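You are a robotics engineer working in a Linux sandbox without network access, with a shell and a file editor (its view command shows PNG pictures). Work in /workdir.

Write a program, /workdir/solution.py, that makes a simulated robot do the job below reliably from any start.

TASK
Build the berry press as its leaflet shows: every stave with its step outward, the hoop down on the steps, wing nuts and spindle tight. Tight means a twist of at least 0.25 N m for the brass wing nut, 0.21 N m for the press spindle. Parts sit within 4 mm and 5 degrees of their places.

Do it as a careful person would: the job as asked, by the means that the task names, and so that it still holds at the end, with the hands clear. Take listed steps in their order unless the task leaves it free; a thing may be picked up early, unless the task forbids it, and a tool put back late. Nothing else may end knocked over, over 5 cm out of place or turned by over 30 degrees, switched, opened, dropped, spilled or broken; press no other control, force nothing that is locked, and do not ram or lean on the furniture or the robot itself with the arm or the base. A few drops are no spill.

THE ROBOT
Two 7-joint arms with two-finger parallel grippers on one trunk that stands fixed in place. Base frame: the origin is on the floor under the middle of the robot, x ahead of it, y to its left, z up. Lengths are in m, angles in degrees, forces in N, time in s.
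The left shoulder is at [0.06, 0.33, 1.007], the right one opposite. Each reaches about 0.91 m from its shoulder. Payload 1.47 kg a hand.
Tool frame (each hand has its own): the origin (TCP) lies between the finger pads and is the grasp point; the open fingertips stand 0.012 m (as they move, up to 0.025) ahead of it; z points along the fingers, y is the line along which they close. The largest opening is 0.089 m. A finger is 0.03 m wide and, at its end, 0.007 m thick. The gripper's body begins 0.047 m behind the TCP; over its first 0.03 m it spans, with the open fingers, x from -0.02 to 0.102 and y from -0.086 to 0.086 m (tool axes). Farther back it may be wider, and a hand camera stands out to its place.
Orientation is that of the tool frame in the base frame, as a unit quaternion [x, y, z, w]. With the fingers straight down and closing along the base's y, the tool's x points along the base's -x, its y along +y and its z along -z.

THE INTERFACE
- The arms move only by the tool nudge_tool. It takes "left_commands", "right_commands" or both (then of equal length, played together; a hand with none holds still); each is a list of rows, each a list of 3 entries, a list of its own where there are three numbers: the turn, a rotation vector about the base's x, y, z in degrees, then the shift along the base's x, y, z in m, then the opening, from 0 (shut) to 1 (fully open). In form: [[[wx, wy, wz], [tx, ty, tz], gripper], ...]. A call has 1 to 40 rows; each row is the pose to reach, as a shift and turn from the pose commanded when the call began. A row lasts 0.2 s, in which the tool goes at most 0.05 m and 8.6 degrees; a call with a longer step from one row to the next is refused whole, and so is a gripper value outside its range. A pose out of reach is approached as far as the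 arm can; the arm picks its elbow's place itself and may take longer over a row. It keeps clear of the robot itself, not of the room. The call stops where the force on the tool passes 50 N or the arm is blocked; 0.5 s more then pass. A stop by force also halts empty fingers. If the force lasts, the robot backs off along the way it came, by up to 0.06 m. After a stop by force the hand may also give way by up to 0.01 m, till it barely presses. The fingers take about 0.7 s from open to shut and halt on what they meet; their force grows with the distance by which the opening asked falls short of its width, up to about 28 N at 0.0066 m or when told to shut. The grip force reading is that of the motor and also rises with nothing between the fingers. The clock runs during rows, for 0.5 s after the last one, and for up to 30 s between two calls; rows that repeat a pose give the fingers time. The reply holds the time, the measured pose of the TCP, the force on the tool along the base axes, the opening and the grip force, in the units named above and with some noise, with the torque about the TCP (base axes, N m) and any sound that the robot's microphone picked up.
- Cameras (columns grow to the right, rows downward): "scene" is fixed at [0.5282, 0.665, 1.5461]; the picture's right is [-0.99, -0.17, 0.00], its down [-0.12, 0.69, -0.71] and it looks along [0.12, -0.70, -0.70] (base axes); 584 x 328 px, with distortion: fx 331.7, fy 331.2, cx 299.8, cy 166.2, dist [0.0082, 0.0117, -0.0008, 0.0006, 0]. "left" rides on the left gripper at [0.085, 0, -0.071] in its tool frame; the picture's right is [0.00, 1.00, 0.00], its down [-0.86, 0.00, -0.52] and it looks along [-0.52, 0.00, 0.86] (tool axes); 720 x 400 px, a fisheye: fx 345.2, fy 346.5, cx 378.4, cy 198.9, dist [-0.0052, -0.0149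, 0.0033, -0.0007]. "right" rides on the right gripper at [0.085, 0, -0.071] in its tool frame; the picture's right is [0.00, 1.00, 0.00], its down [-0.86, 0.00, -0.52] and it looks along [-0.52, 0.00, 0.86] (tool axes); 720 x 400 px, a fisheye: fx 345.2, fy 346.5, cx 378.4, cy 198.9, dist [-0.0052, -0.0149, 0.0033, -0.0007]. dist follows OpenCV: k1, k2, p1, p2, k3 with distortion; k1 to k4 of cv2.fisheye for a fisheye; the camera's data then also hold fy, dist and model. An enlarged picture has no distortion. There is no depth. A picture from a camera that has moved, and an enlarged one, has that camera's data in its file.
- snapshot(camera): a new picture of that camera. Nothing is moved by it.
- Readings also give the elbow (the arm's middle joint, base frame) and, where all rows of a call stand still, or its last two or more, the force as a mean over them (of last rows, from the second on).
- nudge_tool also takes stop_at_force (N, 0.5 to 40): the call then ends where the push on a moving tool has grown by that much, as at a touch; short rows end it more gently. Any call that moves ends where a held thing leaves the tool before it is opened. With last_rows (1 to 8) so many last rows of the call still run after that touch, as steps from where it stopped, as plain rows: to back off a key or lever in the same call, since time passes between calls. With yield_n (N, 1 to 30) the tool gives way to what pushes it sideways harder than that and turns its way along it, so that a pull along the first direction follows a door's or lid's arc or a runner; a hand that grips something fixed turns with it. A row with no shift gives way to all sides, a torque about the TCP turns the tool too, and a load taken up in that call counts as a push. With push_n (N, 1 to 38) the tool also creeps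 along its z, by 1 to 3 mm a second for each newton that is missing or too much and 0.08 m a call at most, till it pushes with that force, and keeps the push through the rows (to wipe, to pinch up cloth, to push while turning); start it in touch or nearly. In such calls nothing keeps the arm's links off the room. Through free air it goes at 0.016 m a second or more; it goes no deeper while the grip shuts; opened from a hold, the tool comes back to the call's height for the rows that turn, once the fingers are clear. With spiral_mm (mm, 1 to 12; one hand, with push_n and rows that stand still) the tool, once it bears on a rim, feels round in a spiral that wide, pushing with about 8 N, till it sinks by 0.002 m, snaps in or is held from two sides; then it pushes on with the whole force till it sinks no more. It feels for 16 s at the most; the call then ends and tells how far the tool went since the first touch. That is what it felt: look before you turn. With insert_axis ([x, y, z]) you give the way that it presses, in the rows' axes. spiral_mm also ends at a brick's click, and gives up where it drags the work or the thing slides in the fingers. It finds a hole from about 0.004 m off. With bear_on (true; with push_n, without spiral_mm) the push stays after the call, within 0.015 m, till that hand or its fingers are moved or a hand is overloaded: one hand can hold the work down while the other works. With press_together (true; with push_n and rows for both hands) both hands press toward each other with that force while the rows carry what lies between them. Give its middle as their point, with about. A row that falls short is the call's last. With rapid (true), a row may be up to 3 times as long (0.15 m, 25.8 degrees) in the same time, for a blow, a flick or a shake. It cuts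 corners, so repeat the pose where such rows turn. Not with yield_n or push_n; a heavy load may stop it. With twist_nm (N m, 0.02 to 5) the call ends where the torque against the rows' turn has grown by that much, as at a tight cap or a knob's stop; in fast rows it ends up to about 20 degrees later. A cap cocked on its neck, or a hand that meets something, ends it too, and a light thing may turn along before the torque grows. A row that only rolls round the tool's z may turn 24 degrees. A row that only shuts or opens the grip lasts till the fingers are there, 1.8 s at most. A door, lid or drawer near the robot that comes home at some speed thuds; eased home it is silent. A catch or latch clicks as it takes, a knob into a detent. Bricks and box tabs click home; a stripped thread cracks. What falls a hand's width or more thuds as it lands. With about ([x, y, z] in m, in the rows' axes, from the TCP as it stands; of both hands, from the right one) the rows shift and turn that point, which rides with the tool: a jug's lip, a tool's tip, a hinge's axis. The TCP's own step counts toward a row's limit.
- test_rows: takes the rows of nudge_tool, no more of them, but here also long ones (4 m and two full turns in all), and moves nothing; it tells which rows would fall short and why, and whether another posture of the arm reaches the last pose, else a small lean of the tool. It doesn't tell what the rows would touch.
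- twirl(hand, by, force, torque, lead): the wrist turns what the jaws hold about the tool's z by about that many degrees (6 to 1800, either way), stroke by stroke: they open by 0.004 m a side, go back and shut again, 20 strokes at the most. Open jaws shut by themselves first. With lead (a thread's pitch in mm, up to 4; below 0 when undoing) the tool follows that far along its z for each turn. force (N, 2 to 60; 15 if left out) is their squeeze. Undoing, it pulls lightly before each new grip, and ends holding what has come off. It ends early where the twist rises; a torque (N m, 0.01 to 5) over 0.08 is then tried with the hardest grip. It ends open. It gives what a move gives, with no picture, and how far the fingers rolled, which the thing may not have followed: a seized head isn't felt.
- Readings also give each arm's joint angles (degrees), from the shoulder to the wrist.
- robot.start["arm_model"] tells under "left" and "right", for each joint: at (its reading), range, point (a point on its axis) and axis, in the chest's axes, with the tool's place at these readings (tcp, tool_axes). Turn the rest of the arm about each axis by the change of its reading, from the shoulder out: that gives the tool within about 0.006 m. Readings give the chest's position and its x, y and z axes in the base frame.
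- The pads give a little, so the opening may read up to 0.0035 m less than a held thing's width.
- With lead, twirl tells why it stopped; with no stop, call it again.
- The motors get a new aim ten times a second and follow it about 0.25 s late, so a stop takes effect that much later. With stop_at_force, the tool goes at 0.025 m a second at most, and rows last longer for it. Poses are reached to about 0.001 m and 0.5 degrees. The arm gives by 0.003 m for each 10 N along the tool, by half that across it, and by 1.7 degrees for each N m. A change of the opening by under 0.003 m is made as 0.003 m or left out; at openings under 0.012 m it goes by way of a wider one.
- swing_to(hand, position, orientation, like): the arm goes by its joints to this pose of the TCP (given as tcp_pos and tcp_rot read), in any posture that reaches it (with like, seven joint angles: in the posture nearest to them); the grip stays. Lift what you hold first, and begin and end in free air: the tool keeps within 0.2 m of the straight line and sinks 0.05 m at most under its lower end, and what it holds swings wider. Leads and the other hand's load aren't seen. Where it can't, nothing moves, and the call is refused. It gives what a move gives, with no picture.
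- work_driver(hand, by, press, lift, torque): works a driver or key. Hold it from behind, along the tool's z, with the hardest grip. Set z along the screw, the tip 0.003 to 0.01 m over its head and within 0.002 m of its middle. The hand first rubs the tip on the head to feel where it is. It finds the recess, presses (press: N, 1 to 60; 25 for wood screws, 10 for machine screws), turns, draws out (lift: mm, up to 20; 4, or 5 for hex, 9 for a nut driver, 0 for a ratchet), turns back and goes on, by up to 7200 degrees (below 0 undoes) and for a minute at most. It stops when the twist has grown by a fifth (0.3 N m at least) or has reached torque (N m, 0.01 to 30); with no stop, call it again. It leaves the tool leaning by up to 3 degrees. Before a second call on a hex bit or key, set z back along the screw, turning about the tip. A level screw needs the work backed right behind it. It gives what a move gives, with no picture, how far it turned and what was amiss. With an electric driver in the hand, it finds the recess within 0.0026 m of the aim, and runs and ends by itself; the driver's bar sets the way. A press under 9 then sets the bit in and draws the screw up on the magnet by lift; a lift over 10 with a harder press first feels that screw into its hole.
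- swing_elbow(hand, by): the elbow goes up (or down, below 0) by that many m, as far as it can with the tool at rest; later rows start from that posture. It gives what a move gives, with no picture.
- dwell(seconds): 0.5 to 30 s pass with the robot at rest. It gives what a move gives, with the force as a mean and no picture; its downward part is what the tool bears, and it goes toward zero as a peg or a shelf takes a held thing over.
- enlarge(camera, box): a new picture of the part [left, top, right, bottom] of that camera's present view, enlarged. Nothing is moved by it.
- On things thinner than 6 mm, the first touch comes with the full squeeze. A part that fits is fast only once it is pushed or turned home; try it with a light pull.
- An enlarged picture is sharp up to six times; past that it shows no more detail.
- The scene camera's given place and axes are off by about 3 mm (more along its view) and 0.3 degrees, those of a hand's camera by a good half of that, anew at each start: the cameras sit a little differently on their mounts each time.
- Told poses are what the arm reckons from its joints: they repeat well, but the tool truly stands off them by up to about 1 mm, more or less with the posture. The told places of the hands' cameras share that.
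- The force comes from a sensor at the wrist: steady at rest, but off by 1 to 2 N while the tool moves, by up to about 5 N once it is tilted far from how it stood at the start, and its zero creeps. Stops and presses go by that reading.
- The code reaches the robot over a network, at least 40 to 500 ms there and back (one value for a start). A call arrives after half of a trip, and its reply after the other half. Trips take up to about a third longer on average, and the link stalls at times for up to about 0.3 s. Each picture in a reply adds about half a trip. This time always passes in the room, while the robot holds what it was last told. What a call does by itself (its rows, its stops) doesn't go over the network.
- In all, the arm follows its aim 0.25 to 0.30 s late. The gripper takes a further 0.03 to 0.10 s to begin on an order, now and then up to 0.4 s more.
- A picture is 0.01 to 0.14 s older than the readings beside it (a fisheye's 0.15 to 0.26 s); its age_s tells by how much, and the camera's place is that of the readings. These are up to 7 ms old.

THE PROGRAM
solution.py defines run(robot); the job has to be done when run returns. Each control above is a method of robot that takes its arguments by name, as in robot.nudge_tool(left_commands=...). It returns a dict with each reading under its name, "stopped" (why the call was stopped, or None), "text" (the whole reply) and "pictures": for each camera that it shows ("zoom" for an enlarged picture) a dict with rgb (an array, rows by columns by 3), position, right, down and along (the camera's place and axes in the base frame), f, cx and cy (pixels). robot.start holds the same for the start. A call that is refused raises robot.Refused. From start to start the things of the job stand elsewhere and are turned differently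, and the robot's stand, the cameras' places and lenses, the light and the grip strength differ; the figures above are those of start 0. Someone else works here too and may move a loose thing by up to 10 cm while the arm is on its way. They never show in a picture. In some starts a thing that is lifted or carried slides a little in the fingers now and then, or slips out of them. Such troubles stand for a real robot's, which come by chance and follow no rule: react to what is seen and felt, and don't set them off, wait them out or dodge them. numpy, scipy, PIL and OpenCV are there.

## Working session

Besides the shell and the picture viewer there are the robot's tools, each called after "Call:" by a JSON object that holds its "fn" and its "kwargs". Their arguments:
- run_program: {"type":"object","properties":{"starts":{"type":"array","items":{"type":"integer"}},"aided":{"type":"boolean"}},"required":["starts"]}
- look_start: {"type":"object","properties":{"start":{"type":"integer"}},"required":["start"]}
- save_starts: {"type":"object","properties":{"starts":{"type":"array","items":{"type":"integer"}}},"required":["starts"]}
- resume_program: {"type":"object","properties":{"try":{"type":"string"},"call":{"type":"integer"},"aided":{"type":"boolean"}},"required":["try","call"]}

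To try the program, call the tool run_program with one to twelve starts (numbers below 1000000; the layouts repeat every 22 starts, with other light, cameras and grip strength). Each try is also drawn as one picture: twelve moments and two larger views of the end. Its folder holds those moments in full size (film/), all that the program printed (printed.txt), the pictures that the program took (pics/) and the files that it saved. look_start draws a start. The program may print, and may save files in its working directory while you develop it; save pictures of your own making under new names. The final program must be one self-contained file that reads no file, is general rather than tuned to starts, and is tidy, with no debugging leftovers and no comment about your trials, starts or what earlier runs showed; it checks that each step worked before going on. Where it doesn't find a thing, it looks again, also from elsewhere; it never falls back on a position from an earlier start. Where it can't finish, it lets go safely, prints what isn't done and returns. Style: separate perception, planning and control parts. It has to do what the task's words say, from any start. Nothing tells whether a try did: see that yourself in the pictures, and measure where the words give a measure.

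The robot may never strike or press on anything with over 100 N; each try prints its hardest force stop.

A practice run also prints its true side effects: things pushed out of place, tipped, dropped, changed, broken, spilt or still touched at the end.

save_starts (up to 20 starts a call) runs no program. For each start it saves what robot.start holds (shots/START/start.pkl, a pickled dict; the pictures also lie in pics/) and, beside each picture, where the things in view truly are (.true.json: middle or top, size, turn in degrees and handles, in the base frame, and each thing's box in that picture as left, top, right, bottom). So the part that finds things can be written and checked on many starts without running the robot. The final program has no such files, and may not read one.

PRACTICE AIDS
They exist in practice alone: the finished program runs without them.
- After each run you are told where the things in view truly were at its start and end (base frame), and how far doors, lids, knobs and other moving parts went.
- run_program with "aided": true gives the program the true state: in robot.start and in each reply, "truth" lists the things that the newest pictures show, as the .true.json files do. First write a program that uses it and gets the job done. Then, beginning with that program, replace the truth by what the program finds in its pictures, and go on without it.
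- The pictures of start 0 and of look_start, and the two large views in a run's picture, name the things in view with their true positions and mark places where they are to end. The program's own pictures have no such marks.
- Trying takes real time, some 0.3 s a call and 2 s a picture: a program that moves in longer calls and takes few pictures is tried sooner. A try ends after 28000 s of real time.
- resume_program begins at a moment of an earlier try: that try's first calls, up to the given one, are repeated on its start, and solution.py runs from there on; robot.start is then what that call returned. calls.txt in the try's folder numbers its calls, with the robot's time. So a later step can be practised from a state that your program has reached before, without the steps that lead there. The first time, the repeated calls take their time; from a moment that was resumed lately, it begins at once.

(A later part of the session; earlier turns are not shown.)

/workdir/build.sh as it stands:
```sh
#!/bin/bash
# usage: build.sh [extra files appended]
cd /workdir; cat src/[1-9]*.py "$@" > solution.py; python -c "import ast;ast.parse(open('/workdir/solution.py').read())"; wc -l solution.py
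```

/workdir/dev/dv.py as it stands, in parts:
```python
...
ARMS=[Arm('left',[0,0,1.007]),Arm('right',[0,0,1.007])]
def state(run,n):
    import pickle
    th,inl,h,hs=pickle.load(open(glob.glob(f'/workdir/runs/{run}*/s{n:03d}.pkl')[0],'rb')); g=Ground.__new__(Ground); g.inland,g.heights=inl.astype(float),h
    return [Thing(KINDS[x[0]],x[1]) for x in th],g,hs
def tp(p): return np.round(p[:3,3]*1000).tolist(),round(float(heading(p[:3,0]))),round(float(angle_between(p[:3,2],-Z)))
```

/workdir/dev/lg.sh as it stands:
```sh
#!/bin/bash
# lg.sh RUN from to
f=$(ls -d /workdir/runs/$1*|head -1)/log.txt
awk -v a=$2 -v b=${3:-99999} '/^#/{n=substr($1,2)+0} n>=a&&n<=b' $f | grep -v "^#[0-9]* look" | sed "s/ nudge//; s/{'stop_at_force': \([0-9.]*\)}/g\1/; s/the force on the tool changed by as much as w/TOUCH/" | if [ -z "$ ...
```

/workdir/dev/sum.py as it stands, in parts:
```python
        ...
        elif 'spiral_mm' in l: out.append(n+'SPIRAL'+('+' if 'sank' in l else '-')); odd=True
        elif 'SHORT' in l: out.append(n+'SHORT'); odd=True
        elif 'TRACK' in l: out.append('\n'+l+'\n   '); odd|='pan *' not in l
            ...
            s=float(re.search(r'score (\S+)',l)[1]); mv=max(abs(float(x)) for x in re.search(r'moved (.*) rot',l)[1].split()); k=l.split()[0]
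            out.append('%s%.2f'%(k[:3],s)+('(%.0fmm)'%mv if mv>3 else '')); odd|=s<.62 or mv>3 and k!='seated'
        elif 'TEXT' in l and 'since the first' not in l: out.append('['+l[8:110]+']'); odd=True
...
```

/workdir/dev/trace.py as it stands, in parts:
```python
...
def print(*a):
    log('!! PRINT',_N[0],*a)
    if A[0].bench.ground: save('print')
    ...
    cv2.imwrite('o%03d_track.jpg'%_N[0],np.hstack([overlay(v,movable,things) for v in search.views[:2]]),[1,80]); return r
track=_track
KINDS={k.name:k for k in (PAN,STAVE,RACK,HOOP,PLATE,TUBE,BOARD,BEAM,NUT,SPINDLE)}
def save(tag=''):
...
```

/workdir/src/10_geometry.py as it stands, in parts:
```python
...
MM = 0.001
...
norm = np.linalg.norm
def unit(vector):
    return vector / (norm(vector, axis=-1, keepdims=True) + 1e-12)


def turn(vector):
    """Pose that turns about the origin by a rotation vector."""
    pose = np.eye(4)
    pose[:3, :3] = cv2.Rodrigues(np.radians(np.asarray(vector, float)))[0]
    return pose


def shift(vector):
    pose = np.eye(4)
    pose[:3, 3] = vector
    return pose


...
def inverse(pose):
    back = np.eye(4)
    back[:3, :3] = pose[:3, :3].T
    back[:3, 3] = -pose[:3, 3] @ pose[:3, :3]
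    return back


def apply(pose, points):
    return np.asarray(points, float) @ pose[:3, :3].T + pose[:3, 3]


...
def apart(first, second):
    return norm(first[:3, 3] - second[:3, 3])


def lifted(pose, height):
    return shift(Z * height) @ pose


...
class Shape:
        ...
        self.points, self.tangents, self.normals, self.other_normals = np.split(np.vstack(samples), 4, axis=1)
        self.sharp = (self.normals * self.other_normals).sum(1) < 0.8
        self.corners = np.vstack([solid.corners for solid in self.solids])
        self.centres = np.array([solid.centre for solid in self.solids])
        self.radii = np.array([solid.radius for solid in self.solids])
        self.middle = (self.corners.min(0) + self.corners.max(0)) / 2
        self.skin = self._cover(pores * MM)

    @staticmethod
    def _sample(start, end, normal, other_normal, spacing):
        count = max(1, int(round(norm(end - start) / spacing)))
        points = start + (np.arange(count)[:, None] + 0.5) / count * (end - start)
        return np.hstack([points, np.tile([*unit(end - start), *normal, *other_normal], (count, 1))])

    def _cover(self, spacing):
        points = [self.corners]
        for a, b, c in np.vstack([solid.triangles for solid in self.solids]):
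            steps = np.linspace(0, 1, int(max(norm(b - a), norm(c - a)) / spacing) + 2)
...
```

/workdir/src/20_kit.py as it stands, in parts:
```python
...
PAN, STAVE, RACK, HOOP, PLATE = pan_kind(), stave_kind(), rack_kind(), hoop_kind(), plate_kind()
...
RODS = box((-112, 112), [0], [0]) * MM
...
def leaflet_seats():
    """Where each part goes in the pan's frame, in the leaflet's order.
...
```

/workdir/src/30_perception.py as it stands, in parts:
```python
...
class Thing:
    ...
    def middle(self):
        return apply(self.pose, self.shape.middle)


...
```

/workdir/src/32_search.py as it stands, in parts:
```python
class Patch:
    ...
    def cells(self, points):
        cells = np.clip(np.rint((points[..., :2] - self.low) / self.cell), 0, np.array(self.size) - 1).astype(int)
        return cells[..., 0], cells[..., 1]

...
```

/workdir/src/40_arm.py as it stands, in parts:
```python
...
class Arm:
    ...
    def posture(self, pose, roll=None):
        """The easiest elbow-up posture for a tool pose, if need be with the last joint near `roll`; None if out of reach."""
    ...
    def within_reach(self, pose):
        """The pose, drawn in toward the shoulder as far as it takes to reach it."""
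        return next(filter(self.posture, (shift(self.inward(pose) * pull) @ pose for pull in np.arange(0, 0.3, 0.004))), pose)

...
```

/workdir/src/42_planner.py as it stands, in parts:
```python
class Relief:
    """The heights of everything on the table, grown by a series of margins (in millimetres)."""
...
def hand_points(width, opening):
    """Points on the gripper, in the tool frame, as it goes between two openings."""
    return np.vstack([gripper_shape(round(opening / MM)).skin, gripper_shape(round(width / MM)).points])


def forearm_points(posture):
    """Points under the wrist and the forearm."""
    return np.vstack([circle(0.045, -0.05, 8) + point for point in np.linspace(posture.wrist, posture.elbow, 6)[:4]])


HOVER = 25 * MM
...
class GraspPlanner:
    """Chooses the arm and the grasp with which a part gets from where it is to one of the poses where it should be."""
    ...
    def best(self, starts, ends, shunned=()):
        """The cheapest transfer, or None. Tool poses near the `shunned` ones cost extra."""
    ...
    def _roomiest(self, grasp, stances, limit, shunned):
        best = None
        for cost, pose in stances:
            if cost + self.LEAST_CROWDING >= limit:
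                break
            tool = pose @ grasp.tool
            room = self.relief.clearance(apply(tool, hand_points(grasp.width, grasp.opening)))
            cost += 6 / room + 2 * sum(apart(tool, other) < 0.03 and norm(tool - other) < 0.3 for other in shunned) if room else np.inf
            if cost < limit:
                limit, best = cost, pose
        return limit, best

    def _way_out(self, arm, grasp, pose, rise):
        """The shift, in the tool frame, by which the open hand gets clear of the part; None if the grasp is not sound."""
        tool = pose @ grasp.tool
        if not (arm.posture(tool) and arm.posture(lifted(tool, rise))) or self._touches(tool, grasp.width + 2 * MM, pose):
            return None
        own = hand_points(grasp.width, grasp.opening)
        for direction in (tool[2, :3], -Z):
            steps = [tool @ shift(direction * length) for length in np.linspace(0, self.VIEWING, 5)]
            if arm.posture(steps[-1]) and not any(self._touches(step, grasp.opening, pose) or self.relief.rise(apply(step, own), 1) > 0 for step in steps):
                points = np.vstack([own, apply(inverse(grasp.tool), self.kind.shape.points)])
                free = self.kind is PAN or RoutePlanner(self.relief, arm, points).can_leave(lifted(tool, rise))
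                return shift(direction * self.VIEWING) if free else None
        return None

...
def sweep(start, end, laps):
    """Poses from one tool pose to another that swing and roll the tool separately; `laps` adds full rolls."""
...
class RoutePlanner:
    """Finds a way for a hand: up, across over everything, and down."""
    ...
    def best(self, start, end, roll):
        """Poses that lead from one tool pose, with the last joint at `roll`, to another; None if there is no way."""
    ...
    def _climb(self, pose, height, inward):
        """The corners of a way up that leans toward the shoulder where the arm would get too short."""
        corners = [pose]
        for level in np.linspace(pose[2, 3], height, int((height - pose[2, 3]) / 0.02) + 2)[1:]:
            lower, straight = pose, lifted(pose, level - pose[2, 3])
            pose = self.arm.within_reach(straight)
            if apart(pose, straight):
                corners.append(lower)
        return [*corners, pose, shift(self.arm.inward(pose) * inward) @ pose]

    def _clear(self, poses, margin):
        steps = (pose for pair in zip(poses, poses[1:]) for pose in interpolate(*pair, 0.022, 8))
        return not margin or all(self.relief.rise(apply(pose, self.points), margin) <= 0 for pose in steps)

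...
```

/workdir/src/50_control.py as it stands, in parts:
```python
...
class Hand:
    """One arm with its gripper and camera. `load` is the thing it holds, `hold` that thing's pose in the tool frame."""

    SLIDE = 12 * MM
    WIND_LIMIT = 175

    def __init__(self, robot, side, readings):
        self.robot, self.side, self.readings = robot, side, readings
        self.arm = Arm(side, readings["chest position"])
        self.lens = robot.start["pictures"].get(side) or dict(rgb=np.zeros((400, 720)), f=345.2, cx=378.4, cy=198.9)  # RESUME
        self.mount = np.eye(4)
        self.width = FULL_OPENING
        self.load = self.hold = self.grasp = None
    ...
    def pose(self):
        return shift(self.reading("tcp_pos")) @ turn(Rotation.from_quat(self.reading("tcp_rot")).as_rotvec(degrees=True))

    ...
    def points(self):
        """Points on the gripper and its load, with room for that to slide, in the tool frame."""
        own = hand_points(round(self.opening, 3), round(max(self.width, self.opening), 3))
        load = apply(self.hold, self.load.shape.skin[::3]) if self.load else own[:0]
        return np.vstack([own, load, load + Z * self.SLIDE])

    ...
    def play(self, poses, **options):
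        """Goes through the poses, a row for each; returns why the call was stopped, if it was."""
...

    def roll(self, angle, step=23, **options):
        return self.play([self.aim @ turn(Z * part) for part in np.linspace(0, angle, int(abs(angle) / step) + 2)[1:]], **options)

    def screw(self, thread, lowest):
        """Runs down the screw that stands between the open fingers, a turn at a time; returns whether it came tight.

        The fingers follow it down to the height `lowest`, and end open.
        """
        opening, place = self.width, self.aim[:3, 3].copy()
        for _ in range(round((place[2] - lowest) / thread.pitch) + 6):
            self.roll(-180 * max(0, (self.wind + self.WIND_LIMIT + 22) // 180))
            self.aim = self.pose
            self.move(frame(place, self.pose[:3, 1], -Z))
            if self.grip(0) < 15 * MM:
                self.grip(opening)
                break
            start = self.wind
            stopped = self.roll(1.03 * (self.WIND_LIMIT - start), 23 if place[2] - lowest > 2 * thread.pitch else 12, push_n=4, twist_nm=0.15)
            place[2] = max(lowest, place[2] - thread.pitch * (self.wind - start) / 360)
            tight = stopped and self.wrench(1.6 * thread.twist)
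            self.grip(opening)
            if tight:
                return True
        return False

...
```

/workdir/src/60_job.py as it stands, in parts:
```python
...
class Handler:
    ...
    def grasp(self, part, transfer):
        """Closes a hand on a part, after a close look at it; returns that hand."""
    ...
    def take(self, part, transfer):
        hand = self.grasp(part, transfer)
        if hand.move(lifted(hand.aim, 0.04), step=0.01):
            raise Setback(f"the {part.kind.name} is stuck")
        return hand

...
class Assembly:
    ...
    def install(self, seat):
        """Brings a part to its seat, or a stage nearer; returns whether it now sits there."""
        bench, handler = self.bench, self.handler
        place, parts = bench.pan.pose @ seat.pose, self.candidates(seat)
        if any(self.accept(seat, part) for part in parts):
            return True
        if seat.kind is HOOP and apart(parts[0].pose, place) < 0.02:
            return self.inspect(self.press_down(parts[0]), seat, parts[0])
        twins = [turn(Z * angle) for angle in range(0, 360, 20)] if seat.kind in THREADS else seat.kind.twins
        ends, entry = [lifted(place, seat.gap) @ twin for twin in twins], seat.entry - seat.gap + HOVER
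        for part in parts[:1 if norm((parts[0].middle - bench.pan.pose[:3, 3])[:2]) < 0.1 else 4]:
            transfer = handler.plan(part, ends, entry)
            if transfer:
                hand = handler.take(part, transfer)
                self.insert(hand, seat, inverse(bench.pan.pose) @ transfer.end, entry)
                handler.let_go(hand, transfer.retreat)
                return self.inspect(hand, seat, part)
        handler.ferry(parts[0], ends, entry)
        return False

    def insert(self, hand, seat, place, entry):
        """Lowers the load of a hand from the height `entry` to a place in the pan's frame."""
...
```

```bash
cd /workdir && python dev/sum.py 019
```

```text
===== 019_start35
20 27
47 draw_pan_near  real 209 cpu 60 | ref0.82 ref0.92 ref0.77 ref0.82 ref0.39 ref0.67 ref0.59 ref0.68 ref0.72 ref0.87 ref0.84 ref0.78 ref0.83 ref0.78 ref0.75
54 67 81 95 109
131 stave 5 real 403 cpu 76 | ref0.91 reg0.93 hel0.89(3mm) reg0.88 hel0.84 reg0.93 hel0.89 reg0.90 sea0.94
146 160 174 188 202 ref0.93 
   PRINT 210 Setback: there is no clear way for the hand.
    hel0.89 ref0.78 ref0.84 ref0.60 ref0.84 ref0.76 ref0.76 ref0.62 ref0.79 ref0.76 ref0.94 
   PRINT 228 Setback: there is no clear way for the hand.
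    hel0.84 ref0.79 ref0.78 ref0.67 ref0.79 ref0.78 ref0.79 ref0.65 ref0.78 ref0.75 ref0.93 
   PRINT 246 Setback: there is no clear way for the hand.
    hel0.89(8mm) ref0.78 ref0.79 ref0.69 ref0.81 ref0.78 ref0.81 ref0.64 ref0.79 ref0.75 ref0.90 
   PRINT 265 Setback: there is no clear way for the hand.
    hel0.80 ref0.80 ref0.81 ref0.62 ref0.79 ref0.74 ref0.72 ref0.59 ref0.80 ref0.74 ref0.92 
   PRINT 283 Setback: there is no clear way for the hand.
    hel0.83 ref0.81 ref0.78 ref0.65 ref0.80 ref0.78 ref0.80 ref0.61 ref0.78 ref0.74 ref0.89 
   PRINT 301 Setback: there is no clear way for the hand.
    hel0.83 ref0.79 ref0.78 ref0.65 ref0.79 ref0.75 ref0.78 ref0.62 ref0.78 ref0.73 ref0.92 
   PRINT 319 Setback: there is no clear way for the hand.
    hel0.81 ref0.76 ref0.83 ref0.60 ref0.83 ref0.76 ref0.74 ref0.62 ref0.80 ref0.75 ref0.94 
   PRINT 337 Setback: there is no clear way for the hand.
    hel0.78 ref0.80 ref0.83 ref0.64 ref0.84 ref0.76 ref0.75 ref0.66 ref0.81 ref0.75 ref0.91 
   PRINT 355 Setback: there is no clear way for the hand.
    
   PRINT 355 Stopped, because there is no clear way for the hand. Not done: stave 11, stave 12, hoop, plate, tube 1, tube 2, beam, wing nut 1, wing nut 2, spindle.
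    hel0.82
===== 019_start36
20 27
46 draw_pan_near  real 220 cpu 68 | ref0.93 ref0.74 ref0.74 ref0.53 ref0.79 ref0.72 ref0.53 ref0.76 ref0.89 ref0.72 ref0.73 ref0.85 ref0.92 ref0.83 ref0.84 ref0.73
53 66 80 94 108 123 138 152
167 stave 8 real 488 cpu 86 | ref0.90 reg0.86 hel0.89 #164SPIRAL+ reg0.87 sea0.91
181
196 stave 10 real 571 cpu 90 | ref0.89 reg0.94 hel0.85 #193SPIRAL- #195SHORT reg0.93 sea0.96
210 225 238 253 267 281 295 309
356 tighten wing nut 1 real 1103 cpu 123 | reg0.96 sea0.98 .00 z923.8 z924.1 z922.4 z921.2 z919.7 z919.0 z918.6* .15 .20 .26 .30 .40 reg0.85 sea0.96(6mm)
371 wing nut 2 real 1145 cpu 126 | ref0.99 reg0.90 hel0.89 #368SPIRAL+ reg0.93 sea0.99
418 tighten wing nut 2 real 1401 cpu 128 | reg0.92 sea0.98 z927.8 z926.5 z926.2 #391SHORT z925.2 #395SHORT z923.6 z921.3 z921.0* .10 .18 .27 .35 .36 .50 reg0.88 sea0.71(7mm)
441 spindle real 1503 cpu 157 | ref0.89 
   PRINT 424 Setback: the fingers did not get round the spindle.
    ref0.85 ref0.84 ref0.52 ref0.88 reg0.77(3mm) hel0.89 reg0.61 sea0.84(37mm)
484 tighten spindle real 1733 cpu 161 | reg0.85 sea0.92 z935.1 z933.1 z931.9 z929.6 #467SHORT z927.8 z925.9 z925.9* .35 reg0.92 sea0.94(10mm)
 
   PRINT 484 The berry press is built.
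   
===== 019_start39
20 27
47 draw_pan_near  real 208 cpu 59 | ref0.82 ref0.80 ref0.86 ref0.74 ref0.31 ref0.65 ref0.61 ref0.74 ref0.74 ref0.76 ref0.73 ref0.75 ref0.85 ref0.62 ref0.73 ref0.70 ref0.72 ref0.76
54 67 81 95 109 123 137 151 166 180 194
209 stave 11 real 559 cpu 95 | ref0.93 reg0.97 hel0.86 #206SHORT reg0.92 sea0.93
227 stave 12 real 609 cpu 100 | ref0.95 reg0.95 hel0.93(4mm) reg0.95 hel0.92 #224SPIRAL+ reg0.95 sea0.93(6mm)
240 254 268
282 tube 2 real 780 cpu 123 | ref0.98 reg0.83 hel0.98 #279SPIRAL+ reg0.87 sea0.99
296
311 wing nut 1 real 859 cpu 128 | ref0.99 reg0.92 hel0.96 #308SPIRAL+ reg0.93 sea0.97
358 tighten wing nut 1 real 1079 cpu 130 | reg0.92 sea0.99 .01 z926.7 z925.4 z923.9 z923.1 z922.8 z920.9 z919.3* .21 .22 .25 .34 .40 reg0.86 sea0.91(8mm)
374
421 tighten wing nut 2 real 1352 cpu 135 | reg0.90 sea0.98 z927.2 #384SHORT z925.9 #389SHORT z924.9 #394SHORT z923.9 #399SHORT z921.5 #404SHORT z920.8 #409SHORT z921.1* .19 .23 .30 .39 .36 .49 reg0.86 sea0.92(8mm)
434
477 tighten spindle real 1649 cpu 150 | reg0.93 sea0.93 z935.7 z933.7 z933.1 z930.5 z928.9 z927.3 z926.0* .36 reg0.91 sea0.89(12mm)
 
   PRINT 477 The berry press is built.
   
===== 019_start40
20 27
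46 draw_pan_near  real 216 cpu 70 | ref0.80 ref0.96 ref0.73 ref0.78 ref0.41 ref0.89(3mm) ref0.63 ref0.51 ref0.59 ref0.70 ref0.72 ref0.74 ref0.79 ref0.74 ref0.79 ref0.82 ref0.78 ref0.73
53 66 80 94 108 123 138 152 166
191 stave 9 real 582 cpu 93 | ref0.90 reg0.92 hel0.96(4mm) reg0.91 hel0.80 #181SPIRAL- #182SHORT reg0.91 hel0.92 #188SPIRAL- #190SHORT reg0.91 sea0.91
205 220 234
247 hoop real 706 cpu 113 | ref0.56 reg0.91 hel0.93 reg0.89 sea0.71(24mm)
261 275 289 303 316
361 tighten wing nut 1 real 1125 cpu 139 | reg0.89 sea0.99 -.01 z926.6 z925.0 z923.8 z923.0 z922.0 z920.6 z919.3* -.02 .11 .34 .44 reg0.93 sea0.96(8mm)
375
420 tighten wing nut 2 real 1432 cpu 145 | reg0.76 sea0.94 z924.4 #385SHORT z923.3 #390SHORT z921.9 z920.2 #400SHORT z919.7 #405SHORT z919.1 z917.5* -.04 .09 .25 .42 reg0.82 sea0.90(8mm)
434
485 tighten spindle real 1737 cpu 155 | reg0.92 sea0.91 z935.1 z932.9 z930.6 z929.0 z927.3 z924.8 z924.5* .11 .10 .09 .15 .20 .24 .27 .30 .34 reg0.93 sea0.98(9mm)
 
   PRINT 485 The berry press is built.
   
```

View /workdir/runs/019_start36/film.png

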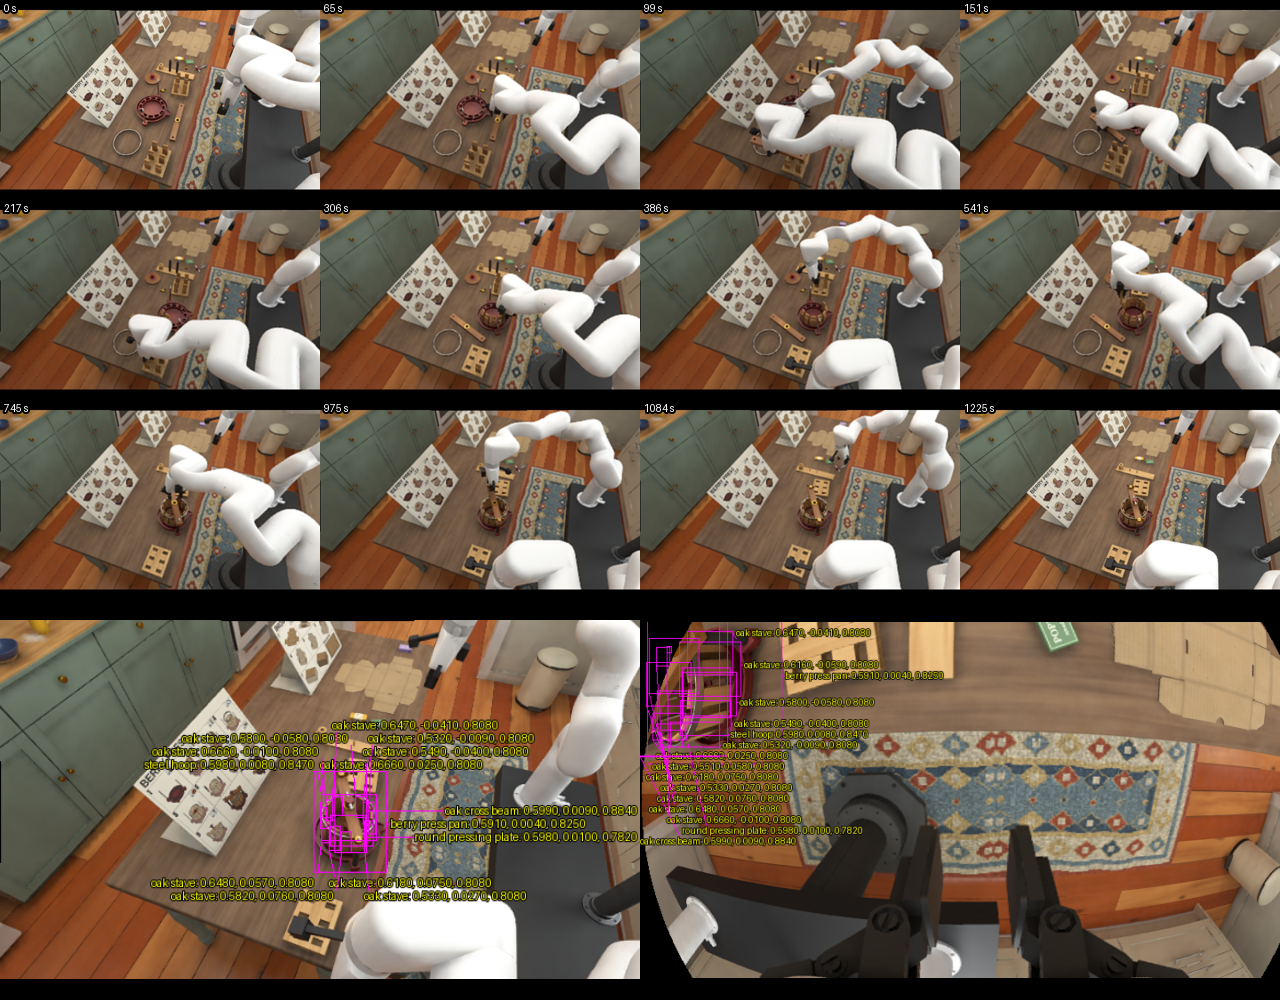

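```bash
cd /workdir && dev/lg.sh 019_start35 202 229 | grep -v "refit" ; python dev/sum.py 019_start35 >/dev/null; grep -n "TRACK" runs/019_start35/log.txt | head -5
```

```text
    register pan (600.3 64.2 740.2 y-56.6 t0.0) moved 0.1 -0.4 -0.0 rot 0.0 0.0 -0.0 score 0.91 TRUTH d -0.6 -1.0 0.7 dyaw -0.6 tilt 0
    seated stave (652.3 18.2 756.4 y-131.8 t0.4) moved 0.1 0.2 0.7 rot 0.1 0.2 -0.3 score 0.90 TRUTH d -0.3 -0.6 -0.1 dyaw 0.2 tilt 0
== SAVE 202 install stave 10 real 571 cpu 100
#203 t497 r 14  (564.0 -210.2 894.5 y0.4 t7.6) F -0.2 0.1 0.0 w60.0 j7 18  
#205 t499 r 2  (563.9 -210.1 894.6 y0.4 t7.6) F -0.1 0.2 0.0 w28.1 j7 18  
#206 t502 r 14 g7 (564.0 -210.5 834.8 y0.4 t7.6) F -0.3 0.1 0.4 w28.1 j7 21  
#207 t504 r 2  (564.2 -209.5 835.2 y0.4 t7.6) F -0.1 -0.1 0.5 w14.0 j7 21  
#208 t506 r 6  (563.4 -210.2 874.8 y0.4 t7.6) F -0.1 0.0 -0.4 w14.0 j7 19  
#209 t526 r 10 g15 (564.1 -210.4 904.7 y0.4 t7.6) F -0.3 0.2 -0.3 w14.0 j7 18  
#210 t528 swing r 0  (520.3 -250.6 1119.9 y0.0 t10.0) F 0.0 0.1 -0.3 w14.0 j7 12  
!! PRINT 210 Setback: there is no clear way for the hand.
#211 t562 r 15  (542.5 -410.4 852.6 y-20.0 t7.7) F 0.0 0.3 -0.1 w14.0 j7 11  
    held stave (538.8 -409.5 765.3 y160.1 t0.6) moved -0.3 -0.3 0.4 rot 0.6 0.7 0.1 score 0.89 TRUTH d -0.7 0.2 -0.3 dyaw 0.1 tilt 0
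#213 t564 r 2  (542.5 -409.8 852.9 y-20.0 t8.4) F -0.1 0.0 -0.4 w14.0 j7 11  
#214 t567 r 11 g4 (542.9 -409.5 827.2 y-20.0 t8.4) F -0.3 0.0 0.2 w14.0 j7 11  TOUCH
#215 t568 r 2  (543.0 -409.5 827.2 y-20.0 t8.4) F -0.2 0.0 0.0 w28.1 j7 11  
#216 t570 r 5  (534.9 -406.5 886.7 y-20.0 t8.4) F -0.3 0.1 0.1 w28.1 j7 13  
#217 t574 r 15  (449.6 -349.5 1050.1 y-0.0 t44.7) F -0.3 0.1 0.2 w88.8 j7 4  
#219 t577 r 9  (537.9 -479.7 1051.3 y0.0 t38.9) F -0.5 0.0 0.2 w88.8 j7 -19  
#221 t583 r 14  (543.9 -410.9 887.4 y-20.7 t7.5) F -0.2 0.1 0.3 w60.0 j7 11  
#223 t584 r 2  (543.9 -409.7 887.5 y-20.0 t7.6) F -0.1 -0.1 0.3 w28.1 j7 11  
#224 t588 r 14 g7 (544.8 -410.4 827.8 y-20.0 t7.6) F -0.1 0.2 0.1 w28.1 j7 7  
#225 t589 r 2  (544.8 -410.3 827.9 y-20.0 t7.6) F -0.1 0.3 0.3 w14.0 j7 7  
#226 t591 r 6  (543.9 -410.0 867.5 y-20.0 t7.6) F -0.1 0.1 -0.5 w14.0 j7 10  
#227 t612 r 10 g15 (543.8 -409.9 897.6 y-20.0 t7.6) F -0.3 0.3 -0.1 w14.0 j7 11  
#228 t614 swing r 0  (520.1 -249.2 1120.5 y0.1 t9.9) F -0.3 0.0 -0.1 w14.0 j7 12  
!! PRINT 228 Setback: there is no clear way for the hand.
#229 t647 r 13  (542.8 -330.7 852.1 y-0.1 t7.7) F -0.3 0.0 -0.1 w14.0 j7 -1  
```

```bash
cd /workdir && cat > tmp/a.py <<'E'
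exec(open('dev/dv.py').read())
th,g,hs=state('019_start35',202)
pan=th[0]; seat=leaflet_seats()[10]
part=min((t for t in th if t.kind is STAVE),key=lambda t:norm(t.middle[:2]-[.562,-.21]))
rel=Relief(g,[t for t in th if t is not part])
place=pan.pose@seat.pose; entry=seat.entry+HOVER
tr=GraspPlanner(rel,ARMS,STAVE,entry).best([part.pose],[place])
print(tr.cost,tr.arm.sign,tp(tr.start@tr.grasp.tool),tp(tr.end@tr.grasp.tool))
hold=inverse(tr.grasp.tool); load=apply(hold,STAVE.shape.skin[::3]); pts=np.vstack([hand_points(.014,.014),load,load+Z*.012])
end=lifted(place,entry)@tr.grasp.tool
print('rise',rel.rise(apply(end,pts),5))
end=tr.arm.within_reach(lifted(end,max(0,rel.rise(apply(end,pts),5))))
rp=RoutePlanner(rel,tr.arm,pts); start=lifted(tr.start@tr.grasp.tool,.04)
print(tp(end),tr.arm.posture(end).joints.round(),tr.arm.posture(end).strain)
for rise in (0.03,.06,.09,.12):
  for inward in (0,.05):
    h=max(start[2,3],end[2,3])+rise
    up,down=rp._climb(start,h,inward),rp._climb(end,h,inward)[::-1]
    for across in sorted((sweep(up[-1], down[0], laps) for laps in (-1, 0, 1)), key=len)[:2]:
        roll=19; R=[]
        for p in up[1:]+across+down:
            q=tr.arm.posture(p,roll); R.append(q and int(q.joints[6])); roll=q.joints[6] if q else roll
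        print(rise,inward,len(across),rp._clear([up[-1],*across],8),rp._clear(up,2),rp._clear(down,2),R[-16:])
E
OMP_NUM_THREADS=1 python tmp/a.py
```

```text
3.174322622167007 -1 ([564.0, -210.0, 835.0], 0, 7) ([669.0, 53.0, 844.0], 78, 8)
rise -0.010245175719018063
([669.0, 53.0, 891.0], 78, 8) [ 28.  55.   5.  48.   2.  72. -48.] 0.5281252703831582
0.03 0 12 False True True [16, 8, 4, 0, -4, -12, -16, -20, -28, -32, -36, -44, -48, -48, -48, -48]
0.03 0 41 False True True [None, None, None, None, None, None, None, None, None, None, None, None, None, None, None, None]
0.03 0.05 12 False True False [12, 4, 0, -4, -8, -12, -20, -24, -28, -36, -40, -44, -52, -52, -48, -48]
0.03 0.05 41 False True False [None, None, None, None, None, None, None, None, None, None, None, None, None, None, None, None]
0.06 0 12 False True False [4, 0, -4, -12, -16, -20, -28, -32, -36, -44, -48, -48, -48, -48, -48, -48]
0.06 0 41 False True False [None, None, None, None, None, None, None, None, None, None, None, None, None, None, None, None]
0.06 0.05 12 False True False [0, -4, -8, -16, -20, -24, -28, -36, -40, -44, -52, -52, -48, -48, -48, -48]
0.06 0.05 41 False True False [None, None, None, None, None, None, None, None, None, None, None, None, None, None, None, None]
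0.09 0 12 True True False [0, -8, -12, -16, -24, -28, -32, -40, -44, -48, -48, -48, -48, -48, -48, -48]
0.09 0 41 False True False [None, None, None, None, None, None, None, None, None, None, None, None, None, None, None, None]
0.09 0.05 12 True True False [-4, -8, -16, -20, -24, -32, -36, -40, -48, -52, -52, -48, -48, -48, -48, -48]
0.09 0.05 41 True True False [None, None, None, None, None, None, None, None, None, None, None, None, None, None, None, None]
0.12 0 12 True True False [-12, -16, -24, -28, -32, -40, -44, -48, -48, -48, -48, -48, -48, -48, -48, -48]
0.12 0 41 False True False [None, None, None, None, None, None, None, None, None, None, None, None, None, None, None, None]
0.12 0.05 12 True True False [-16, -20, -24, -32, -36, -40, -48, -52, -52, -48, -48, -48, -48, -48, -48, -48]
0.12 0.05 41 True True False [None, None, None, None, None, None, None, None, None, None, None, None, None, None, None, None]
```

```bash
cd /workdir && cat >> tmp/a.py <<'E'
down=rp._climb(end,end[2,3]+.09,0)
for p in down:
    P=apply(p,pts); d=rel.levels[2][rel.PATCH.cells(P)]-P[:,2]; k=d.argmax()
    print(tp(p),d.max(),P[k],pts[k],tr.arm.posture(p).joints.round())
print(apply(pan.pose,RODS))
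E
OMP_NUM_THREADS=1 python tmp/a.py | tail -9
```

```text
0.12 0.05 41 True True False [None, None, None, None, None, None, None, None, None, None, None, None, None, None, None, None]
([669.0, 53.0, 891.0], 78, 8) -0.011863322615380367 [0.66418094 0.06552205 0.79129294] [-0.0018743  -0.007       0.09998759] [ 28.  55.   5.  48.   2.  72. -48.]
([669.0, 53.0, 927.0], 78, 8) -0.0478633226153804 [0.66418094 0.06552205 0.82729294] [-0.0018743  -0.007       0.09998759] [ 29.  56.   3.  40.   3.  78. -48.]
([665.0, 46.0, 945.0], 78, 8) 0.018047381043677424 [0.65533592 0.03400593 0.84529294] [-0.02666042 -0.007       0.09672443] [ 28.  53.   4.  42.   2.  79. -48.]
([663.0, 43.0, 963.0], 78, 8) 7.688534284122639e-05 [0.65342193 0.03049358 0.86329294] [-0.02666042 -0.007       0.09672443] [ 28.  53.   4.  40.   2.  82. -48.]
([659.0, 36.0, 981.0], 78, 8) -0.01788055694078916 [0.64959393 0.02346887 0.88129294] [-0.02666042 -0.007       0.09672443] [ 27.  51.   5.  41.   2.  83. -48.]
([659.0, 36.0, 981.0], 78, 8) -0.01788055694078916 [0.64959393 0.02346887 0.88129294] [-0.02666042 -0.007       0.09672443] [ 27.  51.   5.  41.   2.  83. -48.]
[[ 0.53863376  0.15772228  0.74019028]
 [ 0.66201722 -0.02923366  0.74019028]]
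```

```bash
cd /workdir && W=200 dev/lg.sh 019_start36 188 196; echo; W=200 dev/lg.sh 019_start40 174 191;  echo; M=1 W=220 dev/lg.sh 019_start39 380 392
```

```text
#188 t454 r 16  (651.4 -38.1 973.3 y44.0 t0.1) F 0.4 0.1 -0.2 w14.1 j7 -8  
#189 t459 r 18 g7 (651.7 -38.3 890.8 y44.0 t0.1) F 0.5 0.2 -0.3 w14.1 j7 -6  
    register pan (600.0 8.6 741.8 y-60.9 t0.0) moved 0.1 0.1 0.1 rot 0.0 0.0 0.0 score 0.94 TRUTH d 0.7 -0.0 2.3 dyaw 0.1 tilt 0
    held stave (647.7 -42.1 804.7 y-135.9 t0.4) moved -0.0 -0.2 0.4 rot -0.1 0.3 0.0 score 0.85 TRUTH d 0.0 -1.0 0.2 dyaw 0.1 tilt 0
#191 t460 r 2  (652.0 -37.9 891.5 y44.1 t0.5) F 0.3 0.2 -0.3 w14.1 j7 -6  
#192 t463 r 14 g5 (651.5 -38.8 859.7 y44.0 t0.3) F 0.4 0.2 -0.4 w14.1 j7 -6  TOUCH
#193 t482 r 3 {'push_n': 8, 'spiral_mm': 4} (651.3 -37.3 841.7 y42.8 t1.3) F -7.9 -10.5 11.3 w14.1 j7 -4  
   TEXT the right tool went since the first touch: [-0.0001, 0.0009, -0.001]
#194 t483 r 2  (651.2 -37.3 841.9 y42.9 t1.2) F 0.4 0.1 -0.3 w27.9 j7 -4  
#195 t485 r 5  (650.2 -32.4 896.4 y42.5 t1.7) F 0.6 0.1 -0.2 w27.9 j7 -5 e 0.3 5.0 -5.3 SHORT J 8 44 30 70 -22 69 -5 
    register pan (599.8 8.0 741.8 y-60.9 t0.0) moved -0.2 -0.6 0.0 rot 0.0 0.0 -0.1 score 0.93 TRUTH d 0.5 -0.6 2.3 dyaw 0.1 tilt 0
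    seated stave (648.0 -41.7 758.1 y-136.1 t0.2) moved -0.1 -0.9 2.5 rot -0.1 1.3 1.1 score 0.96 TRUTH d 1.3 -0.7 1.6 dyaw -0.1 tilt 0
== SAVE 196 install stave 10 real 571 cpu 90

#174 t413 r 18 g7 (630.2 -7.3 892.4 y18.5 t7.7) F -0.3 0.0 -1.0 w13.9 j7 23  
    register pan (606.7 58.1 738.4 y-56.8 t0.0) moved 0.9 0.3 0.3 rot 0.0 0.0 -0.2 score 0.92 TRUTH d 0.8 -1.1 -1.1 dyaw 0.2 tilt 0
    held stave (628.3 -7.6 805.0 y-161.5 t1.5) moved 1.9 0.3 4.0 rot 0.1 1.6 0.0 score 0.96 TRUTH d 1.7 -0.8 2.5 dyaw -0.5 tilt 1
#176 t417 r 7  (627.8 -7.6 972.6 y18.5 t9.1) F -0.1 0.1 -1.0 w13.9 j7 22  
#177 t422 r 18 g7 (627.6 -6.8 888.7 y18.5 t9.1) F 0.0 0.0 -1.0 w13.9 j7 25  
    register pan (606.5 58.1 738.3 y-56.8 t0.0) moved -0.3 -0.0 -0.1 rot 0.0 0.0 0.0 score 0.91 TRUTH d 0.5 -1.1 -1.2 dyaw 0.2 tilt 0
    held stave (628.7 -7.5 800.6 y-161.6 t0.4) moved 0.3 0.1 -0.7 rot 0.0 -0.3 0.0 score 0.80 TRUTH d 2.3 -0.3 5.1 dyaw 0.4 tilt 2
#179 t423 r 2  (627.7 -6.8 889.0 y18.5 t9.1) F 0.0 0.1 -1.0 w13.9 j7 25  
#180 t426 r 14 g5 (628.0 -7.0 849.2 y18.4 t9.2) F 1.8 1.5 -0.3 w13.9 j7 26  TOUCH
#181 t443 r 3 {'push_n': 8, 'spiral_mm': 4} (630.4 -4.7 846.8 y18.9 t7.4) F -0.7 -0.8 5.0 w13.9 j7 25  
   TEXT the right tool went since the first touch: [0.0023, 0.0024, -0.0022]
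#182 t445 r 7  (629.1 -5.4 885.5 y19.0 t7.1) F -0.2 -0.1 -1.5 w13.9 j7 24 e -1.3 -0.7 -3.9 SHORT J 13 38 25 82 -22 58 24 
#183 t448 r 8  (627.5 -7.1 973.8 y18.2 t9.0) F -0.4 -0.3 -1.2 w13.9 j7 22  
#184 t452 r 18 g7 (627.8 -7.1 889.4 y18.2 t9.0) F -0.2 0.0 -1.0 w13.9 j7 24  
    register pan (606.4 58.3 738.4 y-56.8 t0.0) moved -0.1 0.2 0.1 rot 0.0 0.0 -0.0 score 0.91 TRUTH d 0.4 -0.9 -1.1 dyaw 0.2 tilt 0
    held stave (628.9 -7.7 801.1 y-161.9 t0.5) moved 0.0 0.2 -0.2 rot 0.1 -0.2 0.0 score 0.92 TRUTH d 2.5 -0.5 2.6 dyaw 0.1 tilt 2
#186 t454 r 2  (627.7 -7.1 889.5 y18.2 t9.0) F 0.0 0.0 -1.1 w13.9 j7 24  
#187 t457 r 14 g5 (628.3 -6.7 847.2 y18.2 t8.6) F 0.1 0.2 -0.7 w13.9 j7 25  TOUCH
#188 t474 r 3 {'push_n': 8, 'spiral_mm': 4} (630.4 -5.0 845.1 y19.5 t7.5) F -4.7 -1.2 7.4 w13.9 j7 23  
   TEXT the right tool went since the first touch: [0.0019, 0.0018, -0.0021]
#189 t476 r 2  (630.2 -5.0 845.1 y19.5 t7.5) F -0.3 -0.1 -1.2 w28.1 j7 23  
#190 t477 r 5  (632.0 -5.3 898.9 y19.5 t7.5) F -0.3 0.1 -0.9 w28.1 j7 21 e 1.9 -1.8 -6.2 SHORT J 14 37 22 81 -19 59 21 
    register pan (606.8 58.2 738.4 y-56.8 t0.0) moved 0.4 -0.1 0.1 rot 0.0 0.0 0.0 score 0.91 TRUTH d 0.9 -1.0 -1.1 dyaw 0.2 tilt 0
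    seated stave (628.5 -7.7 755.2 y-161.5 t0.2) moved -1.6 -1.4 -1.6 rot 1.2 -0.7 -0.8 score 0.91 TRUTH d 0.6 -0.6 -1.3 dyaw -0.5 tilt 0
== SAVE 191 install stave 9 real 582 cpu 93

#380 t902 r 2  (659.7 -33.0 928.1 y-139.4 t0.2) F -1.3 0.1 -0.9 M -0.01 -0.19 -0.02 w55.3 j7 -175  
#381 t904 r 2  (659.9 -33.0 928.3 y-139.4 t0.3) F -0.5 -0.2 -1.3 M 0.03 -0.12 -0.02 w20.1 j7 -175  
#382 t908 r 16 {'push_n': 4, 'twist_nm': 0.15} (659.8 -32.8 927.2 y-140.4 t0.6) F -3.5 -1.5 5.1 M 0.01 -0.03 0.01 w20.1 j7 166  
#383 t910 r 2  (659.8 -32.8 927.2 y-140.6 t0.6) F -1.3 -0.1 -1.1 M 0.02 -0.20 -0.02 w54.7 j7 166  
#384 t914 r 16  (660.0 -34.2 922.0 y-139.7 t0.0) F -0.4 -0.6 -1.5 M 0.08 -0.07 -0.02 w54.7 j7 -176 e 0.2 -1.4 -5.2 SHORT J -1 56 57 58 -45 85 -176 
#385 t915 r 2  (658.8 -31.9 927.5 y-139.9 t0.0) F -0.6 -0.4 -1.3 M 0.06 -0.08 -0.03 w54.7 j7 -176  
#386 t916 r 2  (659.6 -32.9 927.3 y-140.0 t0.2) F 0.2 -2.9 -1.1 M 0.02 -0.10 0.00 w20.1 j7 -176  
#387 t920 r 16 {'push_n': 4, 'twist_nm': 0.15} (659.7 -33.0 925.9 y-141.3 t0.4) F -1.5 -3.4 3.3 M -0.04 0.00 0.02 w20.1 j7 166  
#388 t922 r 2  (659.8 -33.1 926.0 y-141.2 t0.4) F -0.8 -0.2 -1.1 M 0.04 -0.11 -0.02 w54.7 j7 166  
#389 t926 r 16  (658.3 -31.8 921.3 y-140.7 t0.2) F -0.8 0.0 -1.4 M 0.01 -0.11 -0.02 w54.7 j7 -176 e -1.4 1.2 -4.6 SHORT J 0 54 53 59 -41 83 -176 
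#390 t927 r 2  (660.0 -33.5 926.2 y-141.0 t0.1) F -0.7 0.0 -1.9 M 0.00 -0.09 -0.02 w54.7 j7 -176  
#391 t928 r 2  (659.4 -33.3 926.3 y-141.0 t0.5) F -2.6 -2.0 -1.0 M 0.02 -0.07 -0.03 w20.1 j7 -176  
#392 t933 r 16 {'push_n': 4, 'twist_nm': 0.15} (659.2 -33.2 924.9 y-142.7 t0.4) F -3.0 -1.7 3.2 M 0.00 0.02 0.02 w20.1 j7 166  
```

```bash
cd /workdir && cat > dev/ed.py <<'E'
import glob
def sub(old,new,count=1):
    hits=[f for f in sorted(glob.glob('/workdir/src/*.py')) if old in open(f).read()]
    assert len(hits)==1 and (count!=1 or open(hits[0]).read().count(old)==1),(hits,old)
    s=open(hits[0]).read(); open(hits[0],'w').write(s.replace(old,new))
def between(a,b,new):
    hits=[f for f in sorted(glob.glob('/workdir/src/*.py')) if a in open(f).read()]
    assert len(hits)==1,(hits,a)
    s=open(hits[0]).read(); assert s.count(a)==1,a; i=s.index(a); j=s.index(b,i+1) if b else len(s); open(hits[0],'w').write(s[:i]+new+s[j:])
E
python - <<'E'
exec(open('dev/ed.py').read())
sub('''    @staticmethod
    def _shoulder_angles''','''    def leaned_into_reach(self, pose, depth):
        """The pose, leaned toward the shoulder about a point `depth` under it as far as it takes to reach it."""
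        pivot, axis = shift(pose[:3, 3] - Z * depth), np.cross(Z, unit((self.shoulder - pose[:3, 3]) * [1, 1, 0]))
        return next(filter(self.posture, (pivot @ turn(axis * lean) @ inverse(pivot) @ pose for lean in np.arange(0, 20, 0.7))), pose)

    @staticmethod
    def _shoulder_angles''')
sub('''        corners = [pose]
''','''        corners, depth = [pose], pose[2, 3] - apply(pose, self.points)[:, 2].min()
''')
sub("pose = self.arm.within_reach(straight)","pose = self.arm.leaned_into_reach(straight, depth)")
sub("if apart(pose, straight):","if not np.allclose(pose, straight):")
sub('''def forearm_points(posture):''','''def load_points(shape, hold):
    """Points on a held part, in the tool frame, with room for it to slide in the fingers."""
    points = apply(hold, shape.skin[::3])
    return np.vstack([points, points + Z * 12 * MM])


def forearm_points(posture):''')
sub("points = np.vstack([own, apply(inverse(grasp.tool), self.kind.shape.points)])","points = np.vstack([hand_points(grasp.width, grasp.width), load_points(self.kind.shape, inverse(grasp.tool))])")
sub('''        load = apply(self.hold, self.load.shape.skin[::3]) if self.load else own[:0]
        return np.vstack([own, load, load + Z * self.SLIDE])''','''        return np.vstack([own, load_points(self.load.shape, self.hold)]) if self.load else own''')
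sub("its load, with room for that to slide, in the tool frame","its load, in the tool frame")
sub("    SLIDE = 12 * MM\n","")
sub('''    def roll(self, angle, step=23, **options):
        return self.play([self.aim @ turn(Z * part) for''','''    def roll(self, angle, step=23, rise=0.0, **options):
        return self.play([lifted(self.aim, rise) @ turn(Z * part) for''')
sub("(self.wind + self.WIND_LIMIT + 22) // 180))","(self.wind + self.WIND_LIMIT + 22) // 180), rise=4 * MM)")
sub('''                hand = handler.take(part, transfer)
                self.insert(''','''                hand = handler.take(part, transfer)
                handler.shunned.append(transfer.end @ transfer.grasp.tool)
                self.insert(''')
sub("cost += 6 / room + 2 * sum(apart","cost += 6 / room + sum(apart")
E
sed -i "s/elif 'SHORT' in l:/elif 'SHORT' in l and not re.search(r'nudge . (5|9|16|17) ',l):/; s/out.append('%s%.2f'%(k\[:3\],s)/out.append('%s%.2f'%(k[:3],s)/" dev/sum.py
python - <<'E'
p='/workdir/dev/trace.py'; s=open(p).read()
s=s.replace("track=_track\n","")
open(p,'w').write(s)
E
grep -n "_track" dev/trace.py; ./build.sh dev/trace.py
```

```text
43:_track=track
45:    old={t:t.middle for t in movable}; _N[1]=1; r=_track(search,movable,things,wanted); _N[1]=0
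48:    cv2.imwrite('o%03d_track.jpg'%_N[0],np.hstack([overlay(v,movable,things) for v in search.views[:2]]),[1,80]); return r
1997 solution.py
```

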